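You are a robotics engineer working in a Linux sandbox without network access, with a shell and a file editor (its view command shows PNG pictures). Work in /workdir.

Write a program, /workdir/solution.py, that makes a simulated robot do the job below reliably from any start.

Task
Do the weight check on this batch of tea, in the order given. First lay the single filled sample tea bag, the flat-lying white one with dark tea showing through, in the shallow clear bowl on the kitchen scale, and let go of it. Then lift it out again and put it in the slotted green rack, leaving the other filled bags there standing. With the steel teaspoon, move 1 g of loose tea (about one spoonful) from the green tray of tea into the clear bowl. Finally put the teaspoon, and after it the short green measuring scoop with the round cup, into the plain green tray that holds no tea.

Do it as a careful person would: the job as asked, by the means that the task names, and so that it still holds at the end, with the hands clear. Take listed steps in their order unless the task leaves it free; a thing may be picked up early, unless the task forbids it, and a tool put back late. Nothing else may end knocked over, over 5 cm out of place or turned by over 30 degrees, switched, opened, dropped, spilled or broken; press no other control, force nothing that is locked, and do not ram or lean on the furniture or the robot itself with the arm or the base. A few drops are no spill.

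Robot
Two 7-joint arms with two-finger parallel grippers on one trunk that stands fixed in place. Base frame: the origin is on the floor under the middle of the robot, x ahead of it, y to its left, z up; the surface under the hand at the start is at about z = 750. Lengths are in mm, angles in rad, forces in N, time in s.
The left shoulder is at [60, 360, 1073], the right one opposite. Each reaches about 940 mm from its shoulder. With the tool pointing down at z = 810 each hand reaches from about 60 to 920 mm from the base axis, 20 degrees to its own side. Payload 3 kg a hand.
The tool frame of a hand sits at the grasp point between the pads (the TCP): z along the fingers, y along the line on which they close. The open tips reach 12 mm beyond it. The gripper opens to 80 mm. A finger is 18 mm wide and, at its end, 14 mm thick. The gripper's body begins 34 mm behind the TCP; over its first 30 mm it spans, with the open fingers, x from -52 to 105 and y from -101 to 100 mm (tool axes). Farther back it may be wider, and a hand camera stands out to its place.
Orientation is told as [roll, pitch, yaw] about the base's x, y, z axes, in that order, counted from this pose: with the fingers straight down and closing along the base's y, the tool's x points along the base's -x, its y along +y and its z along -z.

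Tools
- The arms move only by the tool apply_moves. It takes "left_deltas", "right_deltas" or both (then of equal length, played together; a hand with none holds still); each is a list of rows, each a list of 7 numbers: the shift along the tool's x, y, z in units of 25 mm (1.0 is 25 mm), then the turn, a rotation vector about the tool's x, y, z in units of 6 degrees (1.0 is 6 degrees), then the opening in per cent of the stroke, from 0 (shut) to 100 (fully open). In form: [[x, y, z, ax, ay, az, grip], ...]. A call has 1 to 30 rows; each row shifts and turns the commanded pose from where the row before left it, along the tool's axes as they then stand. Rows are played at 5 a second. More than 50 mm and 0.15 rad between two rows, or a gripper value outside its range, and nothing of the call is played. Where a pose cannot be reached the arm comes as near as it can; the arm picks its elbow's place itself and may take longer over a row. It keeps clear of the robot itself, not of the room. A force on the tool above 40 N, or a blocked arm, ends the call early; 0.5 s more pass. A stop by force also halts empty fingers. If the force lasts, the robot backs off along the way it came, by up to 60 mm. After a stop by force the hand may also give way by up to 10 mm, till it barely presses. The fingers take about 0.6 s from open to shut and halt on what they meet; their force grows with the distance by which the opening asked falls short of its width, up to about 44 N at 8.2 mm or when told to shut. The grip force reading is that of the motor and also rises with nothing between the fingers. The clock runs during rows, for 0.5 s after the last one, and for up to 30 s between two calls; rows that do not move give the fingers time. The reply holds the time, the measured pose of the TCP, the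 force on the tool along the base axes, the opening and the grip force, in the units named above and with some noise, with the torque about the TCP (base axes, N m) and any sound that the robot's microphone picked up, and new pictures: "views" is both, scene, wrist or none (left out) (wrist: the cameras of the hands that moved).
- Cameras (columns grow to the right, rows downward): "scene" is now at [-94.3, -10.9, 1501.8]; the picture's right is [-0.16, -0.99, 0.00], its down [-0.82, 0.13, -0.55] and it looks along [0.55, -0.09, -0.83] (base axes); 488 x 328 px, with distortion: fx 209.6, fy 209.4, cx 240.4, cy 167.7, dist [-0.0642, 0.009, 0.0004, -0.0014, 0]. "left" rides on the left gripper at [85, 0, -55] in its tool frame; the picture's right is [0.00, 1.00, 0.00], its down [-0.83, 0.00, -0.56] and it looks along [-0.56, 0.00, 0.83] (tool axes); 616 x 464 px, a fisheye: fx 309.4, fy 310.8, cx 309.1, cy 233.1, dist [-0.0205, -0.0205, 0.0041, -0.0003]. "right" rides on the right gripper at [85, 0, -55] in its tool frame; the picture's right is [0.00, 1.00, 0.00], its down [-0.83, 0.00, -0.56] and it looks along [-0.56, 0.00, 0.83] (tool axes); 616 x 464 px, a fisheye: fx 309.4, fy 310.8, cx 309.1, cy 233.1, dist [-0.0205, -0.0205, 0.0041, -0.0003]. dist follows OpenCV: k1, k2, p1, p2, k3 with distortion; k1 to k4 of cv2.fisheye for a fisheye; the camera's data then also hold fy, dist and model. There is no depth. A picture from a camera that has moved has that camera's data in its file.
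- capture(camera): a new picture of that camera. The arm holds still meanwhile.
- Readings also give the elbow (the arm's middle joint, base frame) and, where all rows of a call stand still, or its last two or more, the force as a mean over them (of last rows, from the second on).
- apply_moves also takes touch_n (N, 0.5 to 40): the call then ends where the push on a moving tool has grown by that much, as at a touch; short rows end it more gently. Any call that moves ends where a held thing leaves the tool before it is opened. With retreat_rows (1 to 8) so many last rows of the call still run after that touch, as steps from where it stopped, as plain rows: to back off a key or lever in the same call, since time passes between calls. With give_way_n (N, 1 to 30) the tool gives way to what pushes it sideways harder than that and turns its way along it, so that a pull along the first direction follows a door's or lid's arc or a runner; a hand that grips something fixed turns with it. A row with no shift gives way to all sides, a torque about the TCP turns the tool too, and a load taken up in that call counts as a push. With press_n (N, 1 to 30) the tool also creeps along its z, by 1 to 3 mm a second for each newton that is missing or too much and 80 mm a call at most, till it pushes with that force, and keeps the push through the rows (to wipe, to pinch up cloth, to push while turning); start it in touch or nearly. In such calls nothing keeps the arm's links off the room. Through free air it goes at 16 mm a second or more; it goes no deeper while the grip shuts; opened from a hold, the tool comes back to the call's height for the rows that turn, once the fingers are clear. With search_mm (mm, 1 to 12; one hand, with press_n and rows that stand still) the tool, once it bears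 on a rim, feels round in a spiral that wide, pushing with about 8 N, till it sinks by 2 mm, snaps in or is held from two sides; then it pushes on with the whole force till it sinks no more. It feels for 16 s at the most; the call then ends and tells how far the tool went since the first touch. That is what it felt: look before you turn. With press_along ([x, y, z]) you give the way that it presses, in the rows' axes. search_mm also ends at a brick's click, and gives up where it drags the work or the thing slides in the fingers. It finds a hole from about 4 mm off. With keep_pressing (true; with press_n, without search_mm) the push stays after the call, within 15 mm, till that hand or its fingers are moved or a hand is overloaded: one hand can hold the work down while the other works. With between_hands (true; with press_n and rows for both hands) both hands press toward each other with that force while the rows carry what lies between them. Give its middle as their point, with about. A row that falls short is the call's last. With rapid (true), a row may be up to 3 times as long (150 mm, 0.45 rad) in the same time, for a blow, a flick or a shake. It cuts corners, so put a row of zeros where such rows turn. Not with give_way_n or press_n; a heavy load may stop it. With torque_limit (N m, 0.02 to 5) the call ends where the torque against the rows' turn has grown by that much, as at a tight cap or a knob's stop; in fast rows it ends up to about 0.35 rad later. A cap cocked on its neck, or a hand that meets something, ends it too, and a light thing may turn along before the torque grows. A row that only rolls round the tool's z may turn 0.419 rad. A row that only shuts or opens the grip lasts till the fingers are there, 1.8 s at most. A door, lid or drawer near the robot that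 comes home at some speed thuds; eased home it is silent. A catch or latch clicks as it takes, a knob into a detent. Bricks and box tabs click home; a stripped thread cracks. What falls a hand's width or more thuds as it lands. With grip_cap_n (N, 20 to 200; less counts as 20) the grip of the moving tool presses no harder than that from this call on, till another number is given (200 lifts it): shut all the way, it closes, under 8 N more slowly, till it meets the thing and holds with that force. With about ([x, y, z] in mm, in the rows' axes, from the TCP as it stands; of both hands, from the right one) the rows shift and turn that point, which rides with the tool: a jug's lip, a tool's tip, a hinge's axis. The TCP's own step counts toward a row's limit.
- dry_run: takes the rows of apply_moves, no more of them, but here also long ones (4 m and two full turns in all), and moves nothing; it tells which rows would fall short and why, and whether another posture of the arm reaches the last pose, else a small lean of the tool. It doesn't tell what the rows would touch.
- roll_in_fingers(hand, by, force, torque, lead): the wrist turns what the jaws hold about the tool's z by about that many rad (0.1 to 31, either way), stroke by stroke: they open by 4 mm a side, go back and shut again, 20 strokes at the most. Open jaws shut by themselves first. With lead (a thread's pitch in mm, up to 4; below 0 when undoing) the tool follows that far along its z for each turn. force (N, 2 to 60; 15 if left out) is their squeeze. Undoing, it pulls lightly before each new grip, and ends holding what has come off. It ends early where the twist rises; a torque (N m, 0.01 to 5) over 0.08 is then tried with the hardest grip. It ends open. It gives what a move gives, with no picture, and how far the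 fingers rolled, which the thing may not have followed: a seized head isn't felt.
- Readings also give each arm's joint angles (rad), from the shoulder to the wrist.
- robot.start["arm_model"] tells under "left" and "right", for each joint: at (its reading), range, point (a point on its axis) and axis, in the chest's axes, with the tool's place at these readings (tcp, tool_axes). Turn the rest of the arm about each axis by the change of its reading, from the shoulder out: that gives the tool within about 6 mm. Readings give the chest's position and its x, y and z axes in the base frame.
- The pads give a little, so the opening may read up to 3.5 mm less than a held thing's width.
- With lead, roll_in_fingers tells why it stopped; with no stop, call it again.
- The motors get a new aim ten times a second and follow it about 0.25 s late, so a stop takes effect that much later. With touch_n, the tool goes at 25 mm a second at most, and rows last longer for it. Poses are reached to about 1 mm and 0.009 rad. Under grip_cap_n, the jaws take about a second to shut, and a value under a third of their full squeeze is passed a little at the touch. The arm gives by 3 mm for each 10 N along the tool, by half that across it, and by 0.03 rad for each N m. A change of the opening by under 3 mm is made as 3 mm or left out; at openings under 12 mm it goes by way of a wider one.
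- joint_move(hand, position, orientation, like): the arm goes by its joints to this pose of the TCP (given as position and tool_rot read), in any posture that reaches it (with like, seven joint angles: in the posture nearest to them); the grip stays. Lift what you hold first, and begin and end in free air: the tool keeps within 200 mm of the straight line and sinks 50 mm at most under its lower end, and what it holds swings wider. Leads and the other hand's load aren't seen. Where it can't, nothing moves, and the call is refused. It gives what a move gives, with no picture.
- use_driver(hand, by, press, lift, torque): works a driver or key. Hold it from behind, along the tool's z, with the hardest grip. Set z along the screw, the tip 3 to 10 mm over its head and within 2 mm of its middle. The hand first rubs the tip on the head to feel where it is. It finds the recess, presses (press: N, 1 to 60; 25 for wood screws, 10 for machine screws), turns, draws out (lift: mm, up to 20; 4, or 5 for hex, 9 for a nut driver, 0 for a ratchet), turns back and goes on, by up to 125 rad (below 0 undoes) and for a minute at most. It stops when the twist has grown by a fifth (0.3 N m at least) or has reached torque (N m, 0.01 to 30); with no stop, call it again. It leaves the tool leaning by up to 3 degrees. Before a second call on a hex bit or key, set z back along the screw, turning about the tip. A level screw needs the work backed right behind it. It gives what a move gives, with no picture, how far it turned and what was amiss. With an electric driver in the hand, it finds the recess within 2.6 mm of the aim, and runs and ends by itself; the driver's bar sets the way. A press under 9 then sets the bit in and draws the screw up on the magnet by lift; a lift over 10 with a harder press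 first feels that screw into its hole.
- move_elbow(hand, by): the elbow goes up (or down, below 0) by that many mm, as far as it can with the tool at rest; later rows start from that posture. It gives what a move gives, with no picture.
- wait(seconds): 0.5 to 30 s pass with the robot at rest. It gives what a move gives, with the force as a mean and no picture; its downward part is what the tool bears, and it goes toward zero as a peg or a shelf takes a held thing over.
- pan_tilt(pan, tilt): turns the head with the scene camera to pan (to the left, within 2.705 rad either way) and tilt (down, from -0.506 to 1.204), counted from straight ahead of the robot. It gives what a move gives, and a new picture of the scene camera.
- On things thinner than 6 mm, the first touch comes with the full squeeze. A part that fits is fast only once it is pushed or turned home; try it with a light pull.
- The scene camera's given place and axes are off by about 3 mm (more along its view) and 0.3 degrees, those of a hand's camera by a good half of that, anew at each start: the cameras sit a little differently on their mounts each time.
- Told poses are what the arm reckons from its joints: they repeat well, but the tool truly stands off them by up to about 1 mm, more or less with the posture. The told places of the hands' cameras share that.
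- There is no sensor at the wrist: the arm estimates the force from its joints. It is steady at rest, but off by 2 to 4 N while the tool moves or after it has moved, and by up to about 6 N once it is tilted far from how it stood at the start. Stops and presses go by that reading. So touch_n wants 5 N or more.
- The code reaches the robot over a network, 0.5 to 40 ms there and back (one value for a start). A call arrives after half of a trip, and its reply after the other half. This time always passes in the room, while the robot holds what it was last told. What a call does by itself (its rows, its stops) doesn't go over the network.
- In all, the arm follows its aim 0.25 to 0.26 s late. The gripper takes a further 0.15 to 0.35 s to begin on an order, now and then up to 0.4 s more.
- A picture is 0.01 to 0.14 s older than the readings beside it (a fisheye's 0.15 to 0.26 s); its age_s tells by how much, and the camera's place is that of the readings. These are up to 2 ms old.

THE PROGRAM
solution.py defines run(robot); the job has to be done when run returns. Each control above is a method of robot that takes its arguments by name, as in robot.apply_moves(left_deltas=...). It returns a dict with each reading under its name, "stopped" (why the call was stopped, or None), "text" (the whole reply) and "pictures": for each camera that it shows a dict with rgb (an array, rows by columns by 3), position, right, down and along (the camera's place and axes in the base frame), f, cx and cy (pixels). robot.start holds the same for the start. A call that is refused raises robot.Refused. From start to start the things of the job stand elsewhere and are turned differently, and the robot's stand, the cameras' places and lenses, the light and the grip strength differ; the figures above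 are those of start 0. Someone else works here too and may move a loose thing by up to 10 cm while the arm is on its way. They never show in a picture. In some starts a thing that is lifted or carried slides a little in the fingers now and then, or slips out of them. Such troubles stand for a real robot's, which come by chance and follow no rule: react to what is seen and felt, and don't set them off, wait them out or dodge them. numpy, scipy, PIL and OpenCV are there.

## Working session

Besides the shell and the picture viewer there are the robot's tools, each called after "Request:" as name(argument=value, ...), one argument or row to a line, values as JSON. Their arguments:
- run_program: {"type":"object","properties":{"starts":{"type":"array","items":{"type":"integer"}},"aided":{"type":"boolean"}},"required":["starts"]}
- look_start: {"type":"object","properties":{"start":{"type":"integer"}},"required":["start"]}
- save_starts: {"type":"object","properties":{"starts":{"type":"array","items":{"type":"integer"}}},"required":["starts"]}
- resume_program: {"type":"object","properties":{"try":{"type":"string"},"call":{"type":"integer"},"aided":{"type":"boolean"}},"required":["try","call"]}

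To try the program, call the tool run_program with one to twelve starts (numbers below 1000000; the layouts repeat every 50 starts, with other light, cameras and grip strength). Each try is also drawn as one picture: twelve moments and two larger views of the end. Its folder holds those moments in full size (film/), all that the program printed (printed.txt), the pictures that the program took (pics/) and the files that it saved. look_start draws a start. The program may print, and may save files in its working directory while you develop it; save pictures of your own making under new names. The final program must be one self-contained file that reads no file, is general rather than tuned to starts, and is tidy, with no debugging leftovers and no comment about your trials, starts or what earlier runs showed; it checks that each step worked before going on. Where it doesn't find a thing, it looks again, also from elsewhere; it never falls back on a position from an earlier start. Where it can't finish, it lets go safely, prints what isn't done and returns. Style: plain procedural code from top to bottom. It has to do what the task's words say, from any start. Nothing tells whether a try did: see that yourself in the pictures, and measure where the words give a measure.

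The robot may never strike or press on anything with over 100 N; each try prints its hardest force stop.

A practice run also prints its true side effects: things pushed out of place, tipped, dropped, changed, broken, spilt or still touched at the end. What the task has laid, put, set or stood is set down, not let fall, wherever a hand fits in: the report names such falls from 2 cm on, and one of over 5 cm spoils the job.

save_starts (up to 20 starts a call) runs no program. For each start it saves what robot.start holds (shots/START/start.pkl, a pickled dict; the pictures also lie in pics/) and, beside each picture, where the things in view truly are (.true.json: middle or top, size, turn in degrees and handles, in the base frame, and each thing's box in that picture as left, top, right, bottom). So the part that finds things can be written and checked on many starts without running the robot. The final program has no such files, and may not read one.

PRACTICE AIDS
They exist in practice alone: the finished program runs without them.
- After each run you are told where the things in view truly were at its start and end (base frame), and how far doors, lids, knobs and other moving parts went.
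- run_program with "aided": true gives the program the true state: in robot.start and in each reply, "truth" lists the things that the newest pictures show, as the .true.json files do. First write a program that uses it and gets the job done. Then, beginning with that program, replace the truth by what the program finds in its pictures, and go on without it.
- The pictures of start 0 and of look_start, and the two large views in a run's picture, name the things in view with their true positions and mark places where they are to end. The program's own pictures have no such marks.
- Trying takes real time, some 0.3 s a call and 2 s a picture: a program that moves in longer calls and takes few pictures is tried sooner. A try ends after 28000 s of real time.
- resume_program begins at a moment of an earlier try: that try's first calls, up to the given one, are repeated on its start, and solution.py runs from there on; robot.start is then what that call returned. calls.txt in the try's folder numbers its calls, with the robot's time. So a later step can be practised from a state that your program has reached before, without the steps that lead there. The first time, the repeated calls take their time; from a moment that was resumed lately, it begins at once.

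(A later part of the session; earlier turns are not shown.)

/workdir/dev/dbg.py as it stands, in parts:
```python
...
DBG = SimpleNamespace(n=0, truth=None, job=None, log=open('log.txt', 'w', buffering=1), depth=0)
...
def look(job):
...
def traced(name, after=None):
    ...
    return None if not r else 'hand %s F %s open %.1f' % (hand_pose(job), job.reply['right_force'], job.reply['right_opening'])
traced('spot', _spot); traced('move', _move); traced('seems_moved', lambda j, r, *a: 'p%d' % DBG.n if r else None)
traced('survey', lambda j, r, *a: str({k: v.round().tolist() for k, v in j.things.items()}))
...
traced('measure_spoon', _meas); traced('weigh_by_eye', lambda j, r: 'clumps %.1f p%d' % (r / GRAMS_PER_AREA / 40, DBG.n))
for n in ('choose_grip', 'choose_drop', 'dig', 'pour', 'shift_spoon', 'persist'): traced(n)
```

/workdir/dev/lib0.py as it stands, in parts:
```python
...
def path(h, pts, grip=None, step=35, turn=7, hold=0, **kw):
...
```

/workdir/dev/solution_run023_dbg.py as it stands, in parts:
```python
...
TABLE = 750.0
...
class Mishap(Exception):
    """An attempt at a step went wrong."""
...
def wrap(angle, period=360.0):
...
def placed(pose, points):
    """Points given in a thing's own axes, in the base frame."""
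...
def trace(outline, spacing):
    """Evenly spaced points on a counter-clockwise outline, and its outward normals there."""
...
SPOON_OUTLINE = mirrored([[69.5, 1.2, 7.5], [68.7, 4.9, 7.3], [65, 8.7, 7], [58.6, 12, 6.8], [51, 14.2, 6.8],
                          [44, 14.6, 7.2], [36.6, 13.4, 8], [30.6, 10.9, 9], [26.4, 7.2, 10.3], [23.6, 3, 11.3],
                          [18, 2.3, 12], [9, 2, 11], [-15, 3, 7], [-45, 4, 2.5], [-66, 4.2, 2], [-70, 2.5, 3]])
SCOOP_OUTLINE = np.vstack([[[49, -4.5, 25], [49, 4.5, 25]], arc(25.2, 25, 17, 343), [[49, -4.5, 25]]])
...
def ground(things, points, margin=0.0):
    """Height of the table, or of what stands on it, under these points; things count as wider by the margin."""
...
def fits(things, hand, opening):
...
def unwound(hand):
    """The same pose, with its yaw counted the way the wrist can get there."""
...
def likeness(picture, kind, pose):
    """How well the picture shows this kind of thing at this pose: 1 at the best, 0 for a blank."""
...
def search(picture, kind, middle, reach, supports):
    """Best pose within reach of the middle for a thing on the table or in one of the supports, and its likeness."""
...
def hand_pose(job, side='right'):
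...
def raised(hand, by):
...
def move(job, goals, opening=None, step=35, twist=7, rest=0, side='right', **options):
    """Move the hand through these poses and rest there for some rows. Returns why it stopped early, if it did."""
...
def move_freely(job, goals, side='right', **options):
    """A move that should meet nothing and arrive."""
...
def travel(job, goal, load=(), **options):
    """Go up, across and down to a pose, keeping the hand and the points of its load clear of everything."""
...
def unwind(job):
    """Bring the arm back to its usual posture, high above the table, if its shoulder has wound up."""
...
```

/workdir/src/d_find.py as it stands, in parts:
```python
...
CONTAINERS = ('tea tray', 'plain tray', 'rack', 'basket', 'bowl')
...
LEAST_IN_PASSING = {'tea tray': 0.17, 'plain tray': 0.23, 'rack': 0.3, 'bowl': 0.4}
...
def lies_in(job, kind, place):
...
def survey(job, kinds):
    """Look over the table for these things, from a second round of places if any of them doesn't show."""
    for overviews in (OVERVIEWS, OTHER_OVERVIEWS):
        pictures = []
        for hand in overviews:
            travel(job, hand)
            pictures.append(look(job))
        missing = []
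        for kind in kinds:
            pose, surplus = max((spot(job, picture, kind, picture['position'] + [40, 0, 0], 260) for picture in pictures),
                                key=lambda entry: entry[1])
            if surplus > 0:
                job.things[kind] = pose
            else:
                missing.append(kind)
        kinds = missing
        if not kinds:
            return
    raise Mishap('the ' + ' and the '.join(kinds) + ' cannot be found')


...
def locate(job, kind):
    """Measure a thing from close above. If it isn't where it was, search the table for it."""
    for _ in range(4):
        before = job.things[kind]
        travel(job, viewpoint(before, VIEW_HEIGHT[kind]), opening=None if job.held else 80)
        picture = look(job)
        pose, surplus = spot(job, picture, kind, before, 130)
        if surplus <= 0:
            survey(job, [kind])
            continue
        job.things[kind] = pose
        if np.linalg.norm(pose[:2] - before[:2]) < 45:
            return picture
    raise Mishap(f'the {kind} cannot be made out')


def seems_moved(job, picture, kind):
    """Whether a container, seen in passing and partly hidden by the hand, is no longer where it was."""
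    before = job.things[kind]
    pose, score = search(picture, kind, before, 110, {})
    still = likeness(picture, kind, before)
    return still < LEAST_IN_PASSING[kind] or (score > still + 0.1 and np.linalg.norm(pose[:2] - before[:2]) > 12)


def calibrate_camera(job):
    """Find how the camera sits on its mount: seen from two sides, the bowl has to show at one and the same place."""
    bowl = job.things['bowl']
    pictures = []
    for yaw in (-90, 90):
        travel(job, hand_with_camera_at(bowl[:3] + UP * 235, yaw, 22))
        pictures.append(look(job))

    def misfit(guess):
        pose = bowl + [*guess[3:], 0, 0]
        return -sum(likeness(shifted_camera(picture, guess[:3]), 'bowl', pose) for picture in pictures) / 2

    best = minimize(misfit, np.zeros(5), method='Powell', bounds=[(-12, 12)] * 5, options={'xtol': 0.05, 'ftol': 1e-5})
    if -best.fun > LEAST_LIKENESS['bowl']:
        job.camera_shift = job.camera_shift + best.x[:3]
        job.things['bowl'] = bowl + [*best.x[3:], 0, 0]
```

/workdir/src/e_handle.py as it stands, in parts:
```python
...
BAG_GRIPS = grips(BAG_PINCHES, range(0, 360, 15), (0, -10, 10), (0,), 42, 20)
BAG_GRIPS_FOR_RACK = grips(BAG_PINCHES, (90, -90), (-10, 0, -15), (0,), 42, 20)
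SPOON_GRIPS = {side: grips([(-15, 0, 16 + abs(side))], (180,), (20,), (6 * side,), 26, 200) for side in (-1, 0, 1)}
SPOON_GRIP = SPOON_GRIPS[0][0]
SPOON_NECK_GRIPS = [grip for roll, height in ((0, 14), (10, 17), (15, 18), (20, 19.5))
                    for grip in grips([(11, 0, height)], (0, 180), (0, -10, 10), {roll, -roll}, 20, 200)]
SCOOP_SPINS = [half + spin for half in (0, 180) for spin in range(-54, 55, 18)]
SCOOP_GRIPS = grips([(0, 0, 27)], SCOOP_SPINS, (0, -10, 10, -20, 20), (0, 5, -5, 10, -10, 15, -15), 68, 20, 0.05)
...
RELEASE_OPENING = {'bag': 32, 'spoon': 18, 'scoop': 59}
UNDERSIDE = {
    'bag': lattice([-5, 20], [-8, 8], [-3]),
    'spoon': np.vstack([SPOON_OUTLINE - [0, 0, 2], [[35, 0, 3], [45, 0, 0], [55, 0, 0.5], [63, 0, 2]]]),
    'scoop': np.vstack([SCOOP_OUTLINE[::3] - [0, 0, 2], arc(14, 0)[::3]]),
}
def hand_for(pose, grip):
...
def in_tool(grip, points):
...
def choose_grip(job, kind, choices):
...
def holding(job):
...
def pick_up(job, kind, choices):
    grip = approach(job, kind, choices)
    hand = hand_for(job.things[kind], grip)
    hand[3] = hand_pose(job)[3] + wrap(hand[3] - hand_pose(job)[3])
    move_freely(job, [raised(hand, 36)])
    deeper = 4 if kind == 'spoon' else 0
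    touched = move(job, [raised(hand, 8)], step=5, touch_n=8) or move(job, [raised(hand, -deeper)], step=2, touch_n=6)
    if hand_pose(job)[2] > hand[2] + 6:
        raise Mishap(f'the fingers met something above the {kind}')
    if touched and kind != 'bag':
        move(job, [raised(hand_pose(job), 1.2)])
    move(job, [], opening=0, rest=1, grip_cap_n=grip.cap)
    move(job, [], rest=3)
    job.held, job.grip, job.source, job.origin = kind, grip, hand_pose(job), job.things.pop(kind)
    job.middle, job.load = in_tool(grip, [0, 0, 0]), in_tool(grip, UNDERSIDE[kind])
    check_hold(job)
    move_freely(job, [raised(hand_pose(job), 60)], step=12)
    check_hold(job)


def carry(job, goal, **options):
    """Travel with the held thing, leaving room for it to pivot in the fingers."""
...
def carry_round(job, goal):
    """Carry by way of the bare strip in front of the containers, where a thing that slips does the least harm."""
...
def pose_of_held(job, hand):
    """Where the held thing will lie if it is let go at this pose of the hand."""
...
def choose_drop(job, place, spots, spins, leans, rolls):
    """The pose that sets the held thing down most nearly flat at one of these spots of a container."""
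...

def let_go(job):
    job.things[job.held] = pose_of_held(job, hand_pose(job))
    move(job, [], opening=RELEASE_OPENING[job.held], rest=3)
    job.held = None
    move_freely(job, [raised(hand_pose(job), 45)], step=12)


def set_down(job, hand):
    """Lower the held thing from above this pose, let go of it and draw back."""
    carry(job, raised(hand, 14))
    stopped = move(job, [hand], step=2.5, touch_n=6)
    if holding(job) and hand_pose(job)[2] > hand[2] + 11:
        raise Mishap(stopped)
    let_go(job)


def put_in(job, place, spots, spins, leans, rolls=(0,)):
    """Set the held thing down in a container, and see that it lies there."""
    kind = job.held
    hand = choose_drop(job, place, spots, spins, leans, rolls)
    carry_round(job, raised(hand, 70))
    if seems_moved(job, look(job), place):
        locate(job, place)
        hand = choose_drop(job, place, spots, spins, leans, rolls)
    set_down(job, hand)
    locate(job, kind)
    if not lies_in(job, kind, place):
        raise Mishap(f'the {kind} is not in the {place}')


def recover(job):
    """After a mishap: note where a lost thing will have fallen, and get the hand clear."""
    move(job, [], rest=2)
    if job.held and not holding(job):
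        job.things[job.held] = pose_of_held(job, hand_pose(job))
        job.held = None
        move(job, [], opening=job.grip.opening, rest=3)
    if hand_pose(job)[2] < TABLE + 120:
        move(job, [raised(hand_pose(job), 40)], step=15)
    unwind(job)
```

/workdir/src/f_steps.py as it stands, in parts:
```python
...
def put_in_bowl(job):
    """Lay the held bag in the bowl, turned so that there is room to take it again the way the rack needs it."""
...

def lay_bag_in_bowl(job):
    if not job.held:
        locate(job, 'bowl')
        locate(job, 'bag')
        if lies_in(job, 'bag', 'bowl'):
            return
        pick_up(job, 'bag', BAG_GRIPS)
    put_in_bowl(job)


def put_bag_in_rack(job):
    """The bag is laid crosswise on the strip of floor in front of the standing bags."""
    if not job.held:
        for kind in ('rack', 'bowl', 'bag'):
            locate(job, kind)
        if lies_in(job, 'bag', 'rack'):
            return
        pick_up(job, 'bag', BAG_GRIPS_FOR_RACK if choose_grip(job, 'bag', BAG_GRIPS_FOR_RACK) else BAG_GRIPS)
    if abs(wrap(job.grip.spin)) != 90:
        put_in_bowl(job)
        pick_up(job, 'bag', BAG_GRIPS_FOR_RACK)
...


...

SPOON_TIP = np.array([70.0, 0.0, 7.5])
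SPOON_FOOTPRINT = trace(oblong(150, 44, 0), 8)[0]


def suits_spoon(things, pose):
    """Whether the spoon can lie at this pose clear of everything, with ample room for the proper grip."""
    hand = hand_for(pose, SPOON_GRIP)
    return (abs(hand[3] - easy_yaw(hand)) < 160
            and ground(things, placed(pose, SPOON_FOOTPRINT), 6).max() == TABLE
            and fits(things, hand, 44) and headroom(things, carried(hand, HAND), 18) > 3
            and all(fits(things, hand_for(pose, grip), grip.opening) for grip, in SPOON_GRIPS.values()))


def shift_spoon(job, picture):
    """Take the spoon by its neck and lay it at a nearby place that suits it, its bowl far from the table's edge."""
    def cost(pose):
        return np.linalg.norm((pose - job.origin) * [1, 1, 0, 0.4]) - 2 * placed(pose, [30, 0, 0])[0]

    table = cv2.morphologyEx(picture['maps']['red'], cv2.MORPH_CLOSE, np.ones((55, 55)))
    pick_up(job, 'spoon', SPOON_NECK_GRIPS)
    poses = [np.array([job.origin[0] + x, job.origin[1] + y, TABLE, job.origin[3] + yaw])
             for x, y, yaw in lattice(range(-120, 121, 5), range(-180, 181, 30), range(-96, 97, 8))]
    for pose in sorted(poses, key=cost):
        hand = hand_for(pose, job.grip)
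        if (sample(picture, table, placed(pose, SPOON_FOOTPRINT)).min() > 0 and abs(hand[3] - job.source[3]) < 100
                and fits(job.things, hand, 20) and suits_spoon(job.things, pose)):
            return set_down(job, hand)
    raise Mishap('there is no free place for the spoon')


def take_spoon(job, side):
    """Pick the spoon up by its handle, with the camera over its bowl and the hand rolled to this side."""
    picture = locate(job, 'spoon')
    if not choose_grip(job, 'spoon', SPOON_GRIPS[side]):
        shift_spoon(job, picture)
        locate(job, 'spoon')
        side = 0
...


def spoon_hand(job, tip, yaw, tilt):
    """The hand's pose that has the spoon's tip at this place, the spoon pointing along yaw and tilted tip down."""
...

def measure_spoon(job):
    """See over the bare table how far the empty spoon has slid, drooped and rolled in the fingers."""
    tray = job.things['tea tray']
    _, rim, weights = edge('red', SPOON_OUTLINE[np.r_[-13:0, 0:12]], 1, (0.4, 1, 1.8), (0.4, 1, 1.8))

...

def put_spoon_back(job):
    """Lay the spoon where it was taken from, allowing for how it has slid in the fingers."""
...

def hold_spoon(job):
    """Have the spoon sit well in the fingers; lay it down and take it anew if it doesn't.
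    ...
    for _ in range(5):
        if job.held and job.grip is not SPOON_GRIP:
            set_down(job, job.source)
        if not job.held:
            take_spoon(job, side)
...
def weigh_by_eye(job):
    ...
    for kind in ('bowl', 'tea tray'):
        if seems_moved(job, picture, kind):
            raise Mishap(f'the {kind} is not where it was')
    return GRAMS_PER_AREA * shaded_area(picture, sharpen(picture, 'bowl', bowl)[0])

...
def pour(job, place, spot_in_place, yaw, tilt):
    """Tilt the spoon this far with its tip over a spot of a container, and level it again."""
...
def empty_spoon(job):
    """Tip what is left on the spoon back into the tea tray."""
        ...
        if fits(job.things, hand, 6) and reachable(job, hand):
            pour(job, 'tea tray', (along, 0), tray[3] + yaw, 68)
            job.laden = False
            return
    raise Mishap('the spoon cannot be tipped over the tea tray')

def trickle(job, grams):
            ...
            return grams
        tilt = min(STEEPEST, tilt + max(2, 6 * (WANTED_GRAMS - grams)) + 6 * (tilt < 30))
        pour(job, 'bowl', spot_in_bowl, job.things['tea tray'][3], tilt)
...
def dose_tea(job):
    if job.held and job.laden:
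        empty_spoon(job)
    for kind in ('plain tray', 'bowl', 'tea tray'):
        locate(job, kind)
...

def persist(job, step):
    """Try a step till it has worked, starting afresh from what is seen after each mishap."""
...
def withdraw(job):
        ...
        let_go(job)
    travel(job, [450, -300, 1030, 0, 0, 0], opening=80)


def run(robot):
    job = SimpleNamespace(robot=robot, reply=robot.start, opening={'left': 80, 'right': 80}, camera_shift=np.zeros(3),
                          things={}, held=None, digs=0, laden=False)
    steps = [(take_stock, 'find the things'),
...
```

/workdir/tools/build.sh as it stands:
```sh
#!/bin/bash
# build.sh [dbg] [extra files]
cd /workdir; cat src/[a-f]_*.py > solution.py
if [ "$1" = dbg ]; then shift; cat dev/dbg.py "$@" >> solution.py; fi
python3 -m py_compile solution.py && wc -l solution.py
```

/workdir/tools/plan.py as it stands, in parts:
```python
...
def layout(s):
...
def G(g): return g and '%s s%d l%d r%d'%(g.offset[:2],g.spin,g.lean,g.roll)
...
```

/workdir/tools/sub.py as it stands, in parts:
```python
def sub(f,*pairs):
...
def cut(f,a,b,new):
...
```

```bash
cd /workdir; cp -r src /tmp/src_026; cat > /tmp/e4.py <<'E'
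import sys; sys.path.insert(0,'tools')
from sub import *
# finding
sub('src/d_find.py',("opening=None if job.held else 80)","opening=80)"),("            travel(job, hand)\n","            travel(job, hand, opening=80)\n"))
cut('src/d_find.py','def seems_moved(','def calibrate_camera','''def check_in_passing(job, picture, kind):
    """See that a container is still in its place. The hand hides part of it, so it isn't doubted more than twice."""
    before = job.things[kind]
    pose, score = search(picture, kind, before, 110, {})
    still = likeness(picture, kind, before)
    elsewhere = score > still + 0.1 and np.linalg.norm(pose[:2] - before[:2]) > 12
    if (elsewhere or still < LEAST_IN_PASSING[kind]) and job.doubts.count(kind) < 2:
        job.doubts.append(kind)
        raise Mishap(f'the {kind} seems to have been moved')


''')
# handling
s=open('src/e_handle.py').read()
s=s[:s.index('def let_go')]+'''def set_down(job, hand):
    """Lower the held thing to this pose or till it touches, let go of it and draw back."""
    carry(job, raised(hand, 14))
    move(job, [hand], step=2.5, touch_n=6)
    job.things[job.held] = pose_of_held(job, hand_pose(job))
    move(job, [], opening=RELEASE_OPENING[job.held], rest=3)
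    job.held = None
    move_freely(job, [raised(hand_pose(job), 45)], step=12)


def put_in(job, place, spots, spins, leans, rolls=(0,)):
    """Set the held thing down in a container, and see that it lies there."""
    kind = job.held
    hand = choose_drop(job, place, spots, spins, leans, rolls)
    carry_round(job, raised(hand, 70))
    check_in_passing(job, look(job), place)
    set_down(job, hand)
    locate(job, kind)
    if not lies_in(job, kind, place):
        raise Mishap(f'the {kind} is not in the {place}')
'''
s=s.replace('''    job.middle, job.load = in_tool(grip, [0, 0, 0]), in_tool(grip, UNDERSIDE[kind])
''','''    job.middle, job.load = in_tool(grip, [0, 0, 0]), in_tool(grip, UNDERSIDE[kind])
    job.droop, job.laden = 0.0, False
''')
open('src/e_handle.py','w').write(s)
# steps
F='src/f_steps.py'
cut(F,'def lay_bag_in_bowl','    if abs(wrap(job.grip.spin)) != 90','''def lay_bag_in_bowl(job):
    for kind in ('bowl', 'bag'):
        locate(job, kind)
    if not lies_in(job, 'bag', 'bowl'):
        pick_up(job, 'bag', BAG_GRIPS)
        put_in_bowl(job)


def put_bag_in_rack(job):
    """The bag is laid crosswise on the strip of floor in front of the standing bags."""
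    for kind in ('rack', 'bowl', 'bag'):
        locate(job, kind)
    if lies_in(job, 'bag', 'rack'):
        return
    pick_up(job, 'bag', BAG_GRIPS_FOR_RACK if choose_grip(job, 'bag', BAG_GRIPS_FOR_RACK) else BAG_GRIPS)
''')
cut(F,'SPOON_TIP = np.array','def spoon_hand','''SPOON_TIP = np.array([70.0, 0.0, 7.5])


def park_spoon(job):
    """Lay the held spoon on the table in front of the trays, pointing at them: there is room for every grip."""
    tray, height = job.things['tea tray'], job.source[2] - job.origin[2] + TABLE + 1
    lean, roll = job.source[4] + np.clip(job.droop, -10, 15), job.source[5]
    for along, yaw, beside in itertools.product((-163, -185), (0, 20, -20), (40, 80, 0, 120, 160)):
        tip = np.array([*placed(tray, [along, beside, 0]), tray[3] + yaw])
        pose = np.array([*placed(tip, -SPOON_TIP)[:2], TABLE, tip[3]])
        hand = unwound([0, 0, height, pose[3] + job.grip.spin, lean, roll])
        hand[:2] = (pose - pose_of_held(job, hand))[:2]
        if (ground(job.things, placed(pose, SPOON_OUTLINE), 15).max() == TABLE and fits(job.things, raised(hand, 4), 18)
                and fits(job.things, hand_for(pose, SPOON_GRIP), 50)):
            return set_down(job, hand)
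    set_down(job, job.source)


def take_spoon(job, side):
    """Pick the spoon up by its handle, with the camera over its bowl and the hand rolled to this side.

    Where there is no room for that, it is first taken by its neck and laid elsewhere.
    """
    locate(job, 'spoon')
    if not choose_grip(job, 'spoon', SPOON_GRIPS[side]):
        pick_up(job, 'spoon', SPOON_NECK_GRIPS)
        park_spoon(job)
        locate(job, 'spoon')
        side = 0
    pick_up(job, 'spoon', SPOON_GRIPS[side])
    job.grip, job.tip = SPOON_GRIP, in_tool(SPOON_GRIP, SPOON_TIP)


''')
cut(F,'def put_spoon_back','def hold_spoon','')
sub(F,('''        if job.held and job.grip is not SPOON_GRIP:
            set_down(job, job.source)
''',''),('put_spoon_back(job)','park_spoon(job)'),
('''        if seems_moved(job, picture, kind):
            raise Mishap(f'the {kind} is not where it was')
''','''        check_in_passing(job, picture, kind)
'''),
('''    if job.held and job.laden:
        empty_spoon(job)
    for kind in ('plain''','''    for kind in ('plain'''),
('''    tray = job.things['tea tray']
    for yaw, along in''','''    tray, job.laden = job.things['tea tray'], False
    for yaw, along in'''),
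('''            pour(job, 'tea tray', (along, 0), tray[3] + yaw, 68)
            job.laden = False
            return
''','''            return pour(job, 'tea tray', (along, 0), tray[3] + yaw, 68)
'''),
('max(2, 6 * (WANTED','max(3, 6 * (WANTED'),
('''        locate(job, 'spoon')
        if lies_in(job, 'spoon', 'plain tray'):''','''        for kind in ('plain tray', 'spoon'):
            locate(job, kind)
        if lies_in(job, 'spoon', 'plain tray'):'''),
('''    if not job.held:
        locate(job, 'plain tray')
        locate(job, 'scoop')
        pick_up(job, 'scoop', SCOOP_GRIPS)
''','''    for kind in ('plain tray', 'scoop'):
        locate(job, kind)
    pick_up(job, 'scoop', SCOOP_GRIPS)
'''),
('digs=0, laden=False)','digs=0, doubts=[])'))
cut(F,'def persist','def run(robot)','''def recover(job):
    """After a mishap: note where a lost thing will have fallen, get the hand clear, and lay down what it still holds."""
    move(job, [], rest=2)
    if job.held and not holding(job):
        job.things[job.held] = pose_of_held(job, hand_pose(job))
        job.held = None
        move(job, [], opening=job.grip.opening, rest=3)
    if hand_pose(job)[2] < TABLE + 120:
        move(job, [raised(hand_pose(job), 40)], step=15)
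    unwind(job)
    if job.held == 'spoon':
        if job.laden:
            empty_spoon(job)
        park_spoon(job)
    elif job.held:
        set_down(job, job.source)


def persist(job, step):
    """Try a step till it has worked, starting afresh from what is seen after each mishap."""
    for attempt in range(12):
        try:
            if attempt:
                recover(job)
            step(job)
            return True
        except (Mishap, job.robot.Refused) as mishap:
            print(f'{step.__name__}: {mishap}')
    return False


def withdraw(job):
    recover(job)
    travel(job, [450, -300, 1030, 0, 0, 0], opening=80)


''')
sub('dev/dbg.py',("traced('seems_moved', lambda j, r, *a: 'p%d' % DBG.n if r else None)","traced('check_in_passing', lambda j, r, *a: None)"),("'shift_spoon'","'park_spoon'"))
sub('tools/lg.py',('seems_moved','check_in'),('shift_spoon','park_spoon'))
E
python3 /tmp/e4.py; tools/build.sh dbg dev/t2.py; cat > tools/mc2.py <<'E'
import sys; sys.path.insert(0,'tools')
import plan
from plan import *
rng=np.random.default_rng(int(sys.argv[1])); wide=float(sys.argv[2]); N=int(sys.argv[3])
base=layout(0); res={}
def free(things,kind,pose,edge):
    body=placed(pose,{'scoop':SCOOP_OUTLINE[::3],'spoon':trace(SPOON_OUTLINE,5)[0]}[kind])
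    return ground(things,body,6).max()<=750 and body[:,0].min()>edge
def sd(job,hand): job.out=hand
plan.set_down=sd
n=0
while n<N:
    o=np.array([rng.choice([-50,0,50]),rng.choice([0,-50,-100]),0,0]); edge=448+o[0]
    t={k:base[k]+o for k in CONTAINERS}
    sc=np.array([rng.uniform(468,512),rng.uniform(-445,-180+wide),750,rng.uniform(-180,180)])+o
    if not free(t,'scoop',sc,edge): continue
    t['scoop']=sc
    sp=np.array([rng.uniform(462,560),rng.uniform(-220,10),750,rng.uniform(-180,180)])+o
    a=rng.uniform(0,7); sp[:2]+=wide*rng.uniform(0.3,1)*np.array([np.cos(a),np.sin(a)])
    if not free(t,'spoon',sp,edge): continue
    n+=1; job=SimpleNamespace(things={**t,'spoon':sp},held=None)
    g=choose_grip(job,'spoon',SPOON_GRIPS[0]); r='direct'
    if not g: g=choose_grip(job,'spoon',SPOON_NECK_GRIPS); r='neck'
    if not g: r='no neck grip'
    else:
        job.grip=g; job.origin=job.things.pop('spoon'); job.source=hand_for(sp,g); job.middle=in_tool(g,[0,0,0]); job.droop=0 if r=='neck' else rng.choice([0,15])
        park_spoon(job)
        if job.out is job.source: r='no place '+r+G(g)
        else:
            p=pose_of_held(job,job.out); d=p-t['tea tray']; r+=' %d %d'%(round(d[0],-1),round(wrap(d[3]),-1))
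    res[r]=res.get(r,0)+1
    if r.startswith('no'): print(r,o[:2],(sp-o)[[0,1,3]],(sc-o)[[0,1,3]])
print(res)
E
(python3 tools/mc2.py 1 0 400 > /tmp/a.txt & python3 tools/mc2.py 2 100 400 > /tmp/b.txt; wait); tail -8 /tmp/a.txt; tail -3 /tmp/b.txt
```

```text
1104 solution.py
no neck grip [0 0] [ 551. -210. -128.] [ 475. -184.  -74.]
no place neck[11.  0.] s180 l-10 r-10 [0 0] [ 512.  -94. -126.] [ 491. -237.  -95.]
no place neck[11.  0.] s180 l-10 r-10 [-50 -50] [ 518. -179. -134.] [ 499. -305.   56.]
no place neck[11.  0.] s180 l-10 r-10 [-50   0] [ 501.  -34. -111.] [ 475. -185.  -70.]
no place neck[11.  0.] s180 l-10 r0 [  0 -50] [ 531. -109. -139.] [ 510. -369.   87.]
no place neck[11.  0.] s180 l-10 r0 [ -50 -100] [ 532.  -60. -151.] [ 504. -391. -165.]
no place neck[11.  0.] s180 l-10 r0 [ -50 -100] [ 519.  -49. -136.] [ 483. -271.  -59.]
{'neck -230 0': 238, 'direct -230 0': 148, 'no place neck[11.  0.] s180 l-10 r-10': 7, 'no place neck[11.  0.] s180 l-10 r0': 5, 'no neck grip': 2}
no place neck[11.  0.] s180 l-10 r-10 [  50 -100] [ 512.  -93. -123.] [ 487. -230.  -84.]
no neck grip [ -50 -100] [571. -11.  88.] [ 497. -432.  149.]
{'direct -230 0': 115, 'neck -230 0': 225, 'no neck grip': 21, 'no place neck[11.  0.] s180 l-10 r-10': 9, 'no place neck[11.  0.] s180 l-10 r0': 6, 'neck -240 0': 19, 'neck -260 0': 3, 'direct -240 0': 2}
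```

```bash
cd /workdir; sed -i 's/grips(\[(11, 0, height)\], (0, 180), (0, -10, 10),/grips([(11, 0, height)], (0, 180), (0, 10),/' src/e_handle.py; (python3 tools/mc2.py 1 0 400 > /tmp/a.txt & python3 tools/mc2.py 2 100 400 > /tmp/b.txt; wait); tail -8 /tmp/a.txt; tail -1 /tmp/b.txt; tools/build.sh dbg dev/t2.py
```

```text
no neck grip [50  0] [ 543. -211. -139.] [ 504. -186.  172.]
no neck grip [0 0] [ 551. -210. -128.] [ 475. -184.  -74.]
{'neck -230 0': 250, 'direct -230 0': 148, 'no neck grip': 2}
{'direct -230 0': 115, 'neck -230 0': 238, 'no neck grip': 21, 'neck -240 0': 21, 'neck -260 0': 3, 'direct -240 0': 2}
1104 solution.py
```

Request:
run_program(
  starts=[58,64,68,69,55,57],
  aided=true,
)

```text
start 58: the program ran to its end; ended at 901 s after 599 calls; force stops 0; side effects: sample tea bag was let fall 4 cm into its place; picture: runs/027_start58/film.png
truly, at the start (base frame, mm): sample tea bag middle [540.0, 67.0, 757.0], turned -90.0 degrees; weighing bowl middle [679.0, -314.0, 801.0], turned -90.0 degrees; slotted rack middle [751.0, 265.0, 781.0], turned -90.0 degrees; teaspoon middle [510.0, -243.0, 757.0], turned 92.0 degrees; tea tray middle [752.0, -130.0, 780.0], turned -89.0 degrees; bright green tray middle [741.0, 36.0, 780.0], turned -87.0 degrees; measuring scoop middle [485.0, -387.0, 763.0], turned -99.0 degrees; filled tea bag middle [653.0, 173.0, 825.0], turned -89.0 degrees; tare button middle [589.0, -301.0, 772.0], slid to -0.0 (shut 0.0, open 2.0); power button middle [595.0, -281.0, 772.0], slid to -0.0 (shut 0.0, open 2.0); filled tea bag middle [673.0, 173.0, 825.0], turned -90.0 degrees; filled tea bag middle [660.0, 249.0, 825.0], turned -89.0 degrees; filled tea bag middle [690.0, 173.0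, 824.0], turned -89.0 degrees; filled tea bag middle [677.0, 248.0, 826.0], turned -91.0 degrees; filled tea bag middle [707.0, 172.0, 826.0], turned -90.0 degrees; filled tea bag middle [698.0, 249.0, 824.0], turned -89.0 degrees
truly, at the end (base frame, mm): sample tea bag middle [615.0, -237.0, 794.0]; weighing bowl middle [723.0, -316.0, 801.0], turned -97.0 degrees; slotted rack middle [751.0, 265.0, 781.0], turned -90.0 degrees; teaspoon middle [510.0, -243.0, 757.0], turned 92.0 degrees; tea tray middle [752.0, -130.0, 780.0], turned -89.0 degrees; bright green tray middle [741.0, 36.0, 780.0], turned -87.0 degrees; measuring scoop middle [485.0, -387.0, 763.0], turned -99.0 degrees; tare button middle [589.0, -301.0, 772.0], slid to -0.0 (shut 0.0, open 2.0); power button middle [595.0, -281.0, 772.0], slid to -0.0 (shut 0.0, open 2.0); kitchen scale middle [656.0, -308.0, 766.0], turned -105.0 degrees; empty tea bag middle [626.0, -452.0, 756.0]; empty tea bag middle [627.0, -457.0, 758.0]; empty tea bag middle [637.0, -466.0, 757.0]; pink basket middle [697.0, -463.0, 786.0], turned -91.0 degrees; empty tea bag middle [716.0, -466.0, 797.0]; bag bundle middle [745.0, -464.0, 798.0], turned -91.0 degrees
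truly, parts that move: tare button slides from 0 (shut) to 2 (open) mm: -0 at the start, -0 to -0 on the way, -0 at the end; power button slides from 0 (shut) to 2 (open) mm: -0 at the start, -0 to -0 on the way, -0 at the end
lay_bag_in_bowl: the bowl seems to have been moved
lay_bag_in_bowl: stopped in row 7 (right hand): the held thing left the tool; the commanded pose is now the measured one
lay_bag_in_bowl: the bag cannot be found
lay_bag_in_bowl: the bag cannot be found
lay_bag_in_bowl: the bag cannot be found
lay_bag_in_bowl: the bag cannot be found
lay_bag_in_bowl: the bag cannot be found
lay_bag_in_bowl: the bag cannot be found
lay_bag_in_bowl: the bag cannot be found
lay_bag_in_bowl: the bag cannot be found
lay_bag_in_bowl: the bag cannot be found
lay_bag_in_bowl: the bag cannot be found
not done: lay the sample bag in the bowl; put the sample bag in the rack; spoon 1 g of tea into the bowl; put the teaspoon in the plain tray; put the scoop in the plain tray

start 64: the program ran to its end; ended at 687 s after 434 calls; force stops 1, the hardest at 40 N; side effects: none; picture: runs/027_start64/film.png
truly, at the start (base frame, mm): sample tea bag middle [490.0, 117.0, 757.0], turned -90.0 degrees; weighing bowl middle [629.0, -264.0, 801.0], turned -90.0 degrees; slotted rack middle [701.0, 315.0, 781.0], turned -90.0 degrees; teaspoon middle [450.0, -13.0, 757.0], turned 143.0 degrees; tea tray middle [702.0, -80.0, 780.0], turned -89.0 degrees; bright green tray middle [691.0, 86.0, 780.0], turned -87.0 degrees; measuring scoop middle [446.0, -210.0, 763.0], turned 175.0 degrees; filled tea bag middle [603.0, 223.0, 825.0], turned -89.0 degrees; filled tea bag middle [623.0, 223.0, 825.0], turned -90.0 degrees; filled tea bag middle [640.0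, 223.0, 824.0], turned -89.0 degrees; filled tea bag middle [657.0, 222.0, 826.0], turned -90.0 degrees; filled tea bag middle [678.0, 223.0, 825.0], turned -91.0 degrees; filled tea bag middle [695.0, 223.0, 825.0], turned -90.0 degrees; filled tea bag middle [610.0, 299.0, 825.0], turned -89.0 degrees; filled tea bag middle [627.0, 299.0, 826.0], turned -91.0 degrees; filled tea bag middle [717.0, 223.0, 824.0], turned -91.0 degrees
truly, at the end (base frame, mm): sample tea bag middle [540.0, 266.0, 782.0]; weighing bowl middle [629.0, -264.0, 801.0], turned -90.0 degrees; slotted rack middle [701.0, 315.0, 781.0], turned -90.0 degrees; teaspoon middle [720.0, 60.0, 761.0], turned 3.0 degrees; tea tray middle [702.0, -80.0, 780.0], turned -89.0 degrees; bright green tray middle [691.0, 86.0, 780.0], turned -87.0 degrees; measuring scoop middle [608.0, 75.0, 767.0], turned -123.0 degrees; tare button middle [539.0, -251.0, 772.0], slid to -0.0 (shut 0.0, open 2.0); power button middle [545.0, -231.0, 772.0], slid to -0.0 (shut 0.0, open 2.0); kitchen scale middle [606.0, -258.0, 766.0], turned -105.0 degrees; empty tea bag middle [576.0, -402.0, 756.0]; empty tea bag middle [577.0, -407.0, 758.0]; empty tea bag middle [587.0, -416.0, 757.0]; empty tea bag middle [666.0, -416.0, 797.0]; pink basket middle [647.0, -413.0, 786.0], turned -91.0 degrees; bag bundle middle [695.0, -414.0, 798.0], turned -91.0 degrees
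truly, parts that move: tare button slides from 0 (shut) to 2 (open) mm: -0 at the start, -0 to -0 on the way, -0 at the end; power button slides from 0 (shut) to 2 (open) mm: -0 at the start, -0 to -0 on the way, -0 at the end
lay_bag_in_bowl: the bowl seems to have been moved
put_bag_in_rack: the rack seems to have been moved
tea in the bowl: about 0.87 g
stow_spoon: the plain tray seems to have been moved
done

start 68: the program ran to its end; ended at 1219 s after 902 calls; force stops 1, the hardest at 40 N; side effects: teaspoon was dropped, not set down; teaspoon was let fall 7 cm into its place; picture: runs/027_start68/film.png
truly, at the start (base frame, mm): sample tea bag middle [490.0, 17.0, 757.0], turned -90.0 degrees; weighing bowl middle [629.0, -364.0, 801.0], turned -90.0 degrees; slotted rack middle [701.0, 215.0, 781.0], turned -90.0 degrees; teaspoon middle [443.0, -277.0, 757.0], turned -104.0 degrees; tea tray middle [702.0, -180.0, 780.0], turned -89.0 degrees; bright green tray middle [691.0, -14.0, 780.0], turned -87.0 degrees; measuring scoop middle [439.0, -522.0, 763.0], turned -66.0 degrees; filled tea bag middle [603.0, 123.0, 825.0], turned -89.0 degrees; filled tea bag middle [623.0, 123.0, 825.0], turned -90.0 degrees; filled tea bag middle [640.0, 123.0, 824.0], turned -89.0 degrees; filled tea bag middle [657.0, 122.0, 826.0], turned -90.0 degrees; filled tea bag middle [678.0, 123.0, 825.0], turned -91.0 degrees; filled tea bag middle [695.0, 123.0, 825.0], turned -90.0 degrees; tare button middle [539.0, -351.0, 772.0], slid to -0.0 (shut 0.0, open 2.0); empty tea bag middle [666.0, -516.0, 797.0]; filled tea bag middle [610.0, 199.0, 825.0], turned -89.0 degrees
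truly, at the end (base frame, mm): sample tea bag middle [542.0, 167.0, 781.0]; weighing bowl middle [631.0, -365.0, 801.0], turned -90.0 degrees; slotted rack middle [701.0, 215.0, 781.0], turned -90.0 degrees; teaspoon middle [412.0, -166.0, 758.0], turned 23.0 degrees; tea tray middle [702.0, -180.0, 780.0], turned -89.0 degrees; bright green tray middle [691.0, -14.0, 780.0], turned -87.0 degrees; measuring scoop middle [439.0, -522.0, 763.0], turned -66.0 degrees; power button middle [545.0, -331.0, 772.0], slid to -0.0 (shut 0.0, open 2.0); tare button middle [539.0, -351.0, 772.0], slid to -0.0 (shut 0.0, open 2.0); kitchen scale middle [606.0, -358.0, 766.0], turned -105.0 degrees; empty tea bag middle [576.0, -503.0, 756.0]; empty tea bag middle [577.0, -507.0, 758.0]; empty tea bag middle [587.0, -517.0, 757.0]; empty tea bag middle [666.0, -516.0, 797.0]; pink basket middle [647.0, -513.0, 786.0], turned -91.0 degrees; bag bundle middle [695.0, -514.0, 798.0], turned -91.0 degrees
truly, parts that move: tare button slides from 0 (shut) to 2 (open) mm: -0 at the start, -0 to -0 on the way, -0 at the end; power button slides from 0 (shut) to 2 (open) mm: -0 at the start, -0 to -0 on the way, -0 at the end
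lay_bag_in_bowl: the bowl seems to have been moved
put_bag_in_rack: the rack seems to have been moved
dose_tea: stopped in row 6 (right hand): the held thing left the tool; the commanded pose is now the measured one
dose_tea: stopped in row 2 (right hand): the held thing left the tool; the commanded pose is now the measured one
dose_tea: the spoon cannot be found
dose_tea: the spoon cannot be found
dose_tea: the spoon cannot be found
dose_tea: the spoon cannot be found
dose_tea: the spoon cannot be found
dose_tea: the spoon cannot be found
dose_tea: the spoon cannot be found
dose_tea: the spoon cannot be found
dose_tea: the spoon cannot be found
dose_tea: the spoon cannot be found
not done: spoon 1 g of tea into the bowl; put the teaspoon in the plain tray; put the scoop in the plain tray

start 69: the program ran to its end; ended at 745 s after 525 calls; force stops 0; side effects: teaspoon was let fall 5 cm into its place; picture: runs/027_start69/film.png
truly, at the start (base frame, mm): sample tea bag middle [590.0, 17.0, 757.0], turned -90.0 degrees; weighing bowl middle [729.0, -364.0, 801.0], turned -90.0 degrees; slotted rack middle [801.0, 215.0, 781.0], turned -90.0 degrees; teaspoon middle [543.0, -162.0, 757.0], turned 4.0 degrees; tea tray middle [802.0, -180.0, 780.0], turned -89.0 degrees; bright green tray middle [791.0, -14.0, 780.0], turned -87.0 degrees; measuring scoop middle [524.0, -323.0, 763.0], turned 109.0 degrees; filled tea bag middle [703.0, 123.0, 825.0], turned -89.0 degrees; kitchen scale middle [706.0, -358.0, 766.0], turned -105.0 degrees; filled tea bag middle [723.0, 123.0, 825.0], turned -90.0 degrees; filled tea bag middle [710.0, 199.0, 825.0], turned -89.0 degrees; filled tea bag middle [740.0, 123.0, 824.0], turned -89.0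 degrees; filled tea bag middle [727.0, 198.0, 826.0], turned -91.0 degrees; filled tea bag middle [757.0, 122.0, 826.0], turned -90.0 degrees; empty tea bag middle [677.0, -507.0, 758.0]; filled tea bag middle [748.0, 199.0, 824.0], turned -89.0 degrees
truly, at the end (base frame, mm): sample tea bag middle [645.0, 165.0, 781.0]; weighing bowl middle [727.0, -364.0, 801.0], turned -90.0 degrees; slotted rack middle [801.0, 215.0, 781.0], turned -90.0 degrees; teaspoon middle [685.0, -70.0, 796.0], turned 32.0 degrees; tea tray middle [802.0, -180.0, 780.0], turned -89.0 degrees; bright green tray middle [790.0, -14.0, 780.0], turned -87.0 degrees; measuring scoop middle [713.0, -7.0, 767.0], turned 58.0 degrees; tare button middle [639.0, -351.0, 772.0], slid to -0.0 (shut 0.0, open 2.0); kitchen scale middle [706.0, -358.0, 766.0], turned -105.0 degrees; empty tea bag middle [677.0, -507.0, 758.0]; empty tea bag middle [687.0, -516.0, 757.0]; pink basket middle [747.0, -513.0, 786.0], turned -91.0 degrees; empty tea bag middle [766.0, -516.0, 797.0]
truly, parts that move: tare button slides from 0 (shut) to 2 (open) mm: -0 at the start, -0 to -0 on the way, -0 at the end; power button slides from 0 (shut) to 2 (open) mm: -0 at the start, -0 to -0 on the way, -0 at the end
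lay_bag_in_bowl: the bowl seems to have been moved
put_bag_in_rack: the rack seems to have been moved
dose_tea: stopped in row 5 (right hand): the held thing left the tool; the commanded pose is now the measured one
tea in the bowl: about 0.84 g
stow_spoon: stopped in row 9 (right hand): the held thing left the tool; the commanded pose is now the measured one
stow_spoon: the spoon cannot be found
stow_spoon: the spoon cannot be found
stow_spoon: the spoon cannot be found
done

start 55: the program ran to its end; ended at 647 s after 438 calls; force stops 0; side effects: none; picture: runs/027_start55/film.png
truly, at the start (base frame, mm): sample tea bag middle [590.0, 17.0, 757.0], turned -90.0 degrees; weighing bowl middle [729.0, -364.0, 801.0], turned -90.0 degrees; slotted rack middle [801.0, 215.0, 781.0], turned -90.0 degrees; teaspoon middle [552.0, -153.0, 757.0], turned 122.0 degrees; tea tray middle [802.0, -180.0, 780.0], turned -89.0 degrees; bright green tray middle [791.0, -14.0, 780.0], turned -87.0 degrees; measuring scoop middle [524.0, -446.0, 763.0], turned -120.0 degrees; filled tea bag middle [703.0, 123.0, 825.0], turned -89.0 degrees; filled tea bag middle [723.0, 123.0, 825.0], turned -90.0 degrees; filled tea bag middle [740.0, 123.0, 824.0], turned -89.0 degrees; filled tea bag middle [757.0, 122.0, 826.0], turned -90.0 degrees; filled tea bag middle [710.0, 199.0, 825.0], turned -89.0 degrees; filled tea bag middle [727.0, 198.0, 826.0], turned -91.0 degrees; filled tea bag middle [778.0, 123.0, 825.0], turned -91.0 degrees; filled tea bag middle [748.0, 199.0, 824.0], turned -89.0 degrees; filled tea bag middle [765.0, 197.0, 825.0], turned -89.0 degrees
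truly, at the end (base frame, mm): sample tea bag middle [643.0, 165.0, 782.0]; weighing bowl middle [727.0, -363.0, 801.0], turned -90.0 degrees; slotted rack middle [801.0, 215.0, 781.0], turned -90.0 degrees; teaspoon middle [800.0, -39.0, 761.0], turned 3.0 degrees; tea tray middle [802.0, -180.0, 780.0], turned -89.0 degrees; bright green tray middle [791.0, -14.0, 780.0], turned -87.0 degrees; measuring scoop middle [705.0, -28.0, 767.0], turned -96.0 degrees; tare button middle [639.0, -351.0, 772.0], slid to -0.0 (shut 0.0, open 2.0); power button middle [645.0, -331.0, 772.0], slid to -0.0 (shut 0.0, open 2.0); kitchen scale middle [706.0, -358.0, 766.0], turned -105.0 degrees; empty tea bag middle [677.0, -507.0, 758.0]; empty tea bag middle [687.0, -516.0, 757.0]; pink basket middle [747.0, -513.0, 786.0], turned -91.0 degrees; empty tea bag middle [766.0, -516.0, 797.0]
truly, parts that move: tare button slides from 0 (shut) to 2 (open) mm: -0 at the start, -0 to -0 on the way, -0 at the end; power button slides from 0 (shut) to 2 (open) mm: -0 at the start, -0 to -0 on the way, -0 at the end
lay_bag_in_bowl: the bowl seems to have been moved
put_bag_in_rack: the rack seems to have been moved
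tea in the bowl: about 0.96 g
stow_spoon: the plain tray seems to have been moved
done

start 57: the program ran to its end; ended at 650 s after 430 calls; force stops 0; side effects: none; picture: runs/027_start57/film.png
truly, at the start (base frame, mm): sample tea bag middle [490.0, 67.0, 757.0], turned -90.0 degrees; weighing bowl middle [629.0, -314.0, 801.0], turned -90.0 degrees; slotted rack middle [701.0, 265.0, 781.0], turned -90.0 degrees; teaspoon middle [504.0, -53.0, 757.0], turned 88.0 degrees; tea tray middle [702.0, -130.0, 780.0], turned -88.0 degrees; bright green tray middle [691.0, 36.0, 780.0], turned -87.0 degrees; measuring scoop middle [451.0, -335.0, 763.0], turned 69.0 degrees; filled tea bag middle [640.0, 173.0, 824.0], turned -89.0 degrees; filled tea bag middle [623.0, 174.0, 825.0], turned -90.0 degrees; filled tea bag middle [657.0, 172.0, 826.0], turned -90.0 degrees; filled tea bag middle [603.0, 173.0, 825.0], turned -89.0 degrees; filled tea bag middle [678.0, 173.0, 825.0], turned -91.0 degrees; filled tea bag middle [695.0, 173.0, 825.0], turned -90.0 degrees; filled tea bag middle [717.0, 174.0, 824.0], turned -91.0 degrees; filled tea bag middle [734.0, 171.0, 827.0], turned -91.0 degrees; filled tea bag middle [627.0, 249.0, 826.0], turned -91.0 degrees
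truly, at the end (base frame, mm): sample tea bag middle [544.0, 219.0, 781.0]; weighing bowl middle [629.0, -314.0, 801.0], turned -90.0 degrees; slotted rack middle [701.0, 265.0, 781.0], turned -90.0 degrees; teaspoon middle [722.0, 9.0, 761.0], turned 4.0 degrees; tea tray middle [702.0, -130.0, 780.0], turned -88.0 degrees; bright green tray middle [691.0, 36.0, 780.0], turned -87.0 degrees; measuring scoop middle [627.0, 36.0, 767.0], turned 2.0 degrees; tare button middle [539.0, -301.0, 772.0], slid to -0.0 (shut 0.0, open 2.0); power button middle [545.0, -281.0, 772.0], slid to -0.0 (shut 0.0, open 2.0); kitchen scale middle [606.0, -308.0, 766.0], turned -105.0 degrees; empty tea bag middle [576.0, -452.0, 756.0]; empty tea bag middle [577.0, -456.0, 758.0]; empty tea bag middle [587.0, -466.0, 757.0]; empty tea bag middle [666.0, -465.0, 797.0]; pink basket middle [647.0, -462.0, 786.0], turned -91.0 degrees; bag bundle middle [695.0, -464.0, 798.0], turned -91.0 degrees
truly, parts that move: power button slides from 0 (shut) to 2 (open) mm: -0 at the start, -0 to -0 on the way, -0 at the end; tare button slides from 0 (shut) to 2 (open) mm: -0 at the start, -0 to -0 on the way, -0 at the end
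lay_bag_in_bowl: the bowl seems to have been moved
put_bag_in_rack: the rack seems to have been moved
tea in the bowl: about 0.90 g
stow_spoon: the plain tray seems to have been moved
done
```

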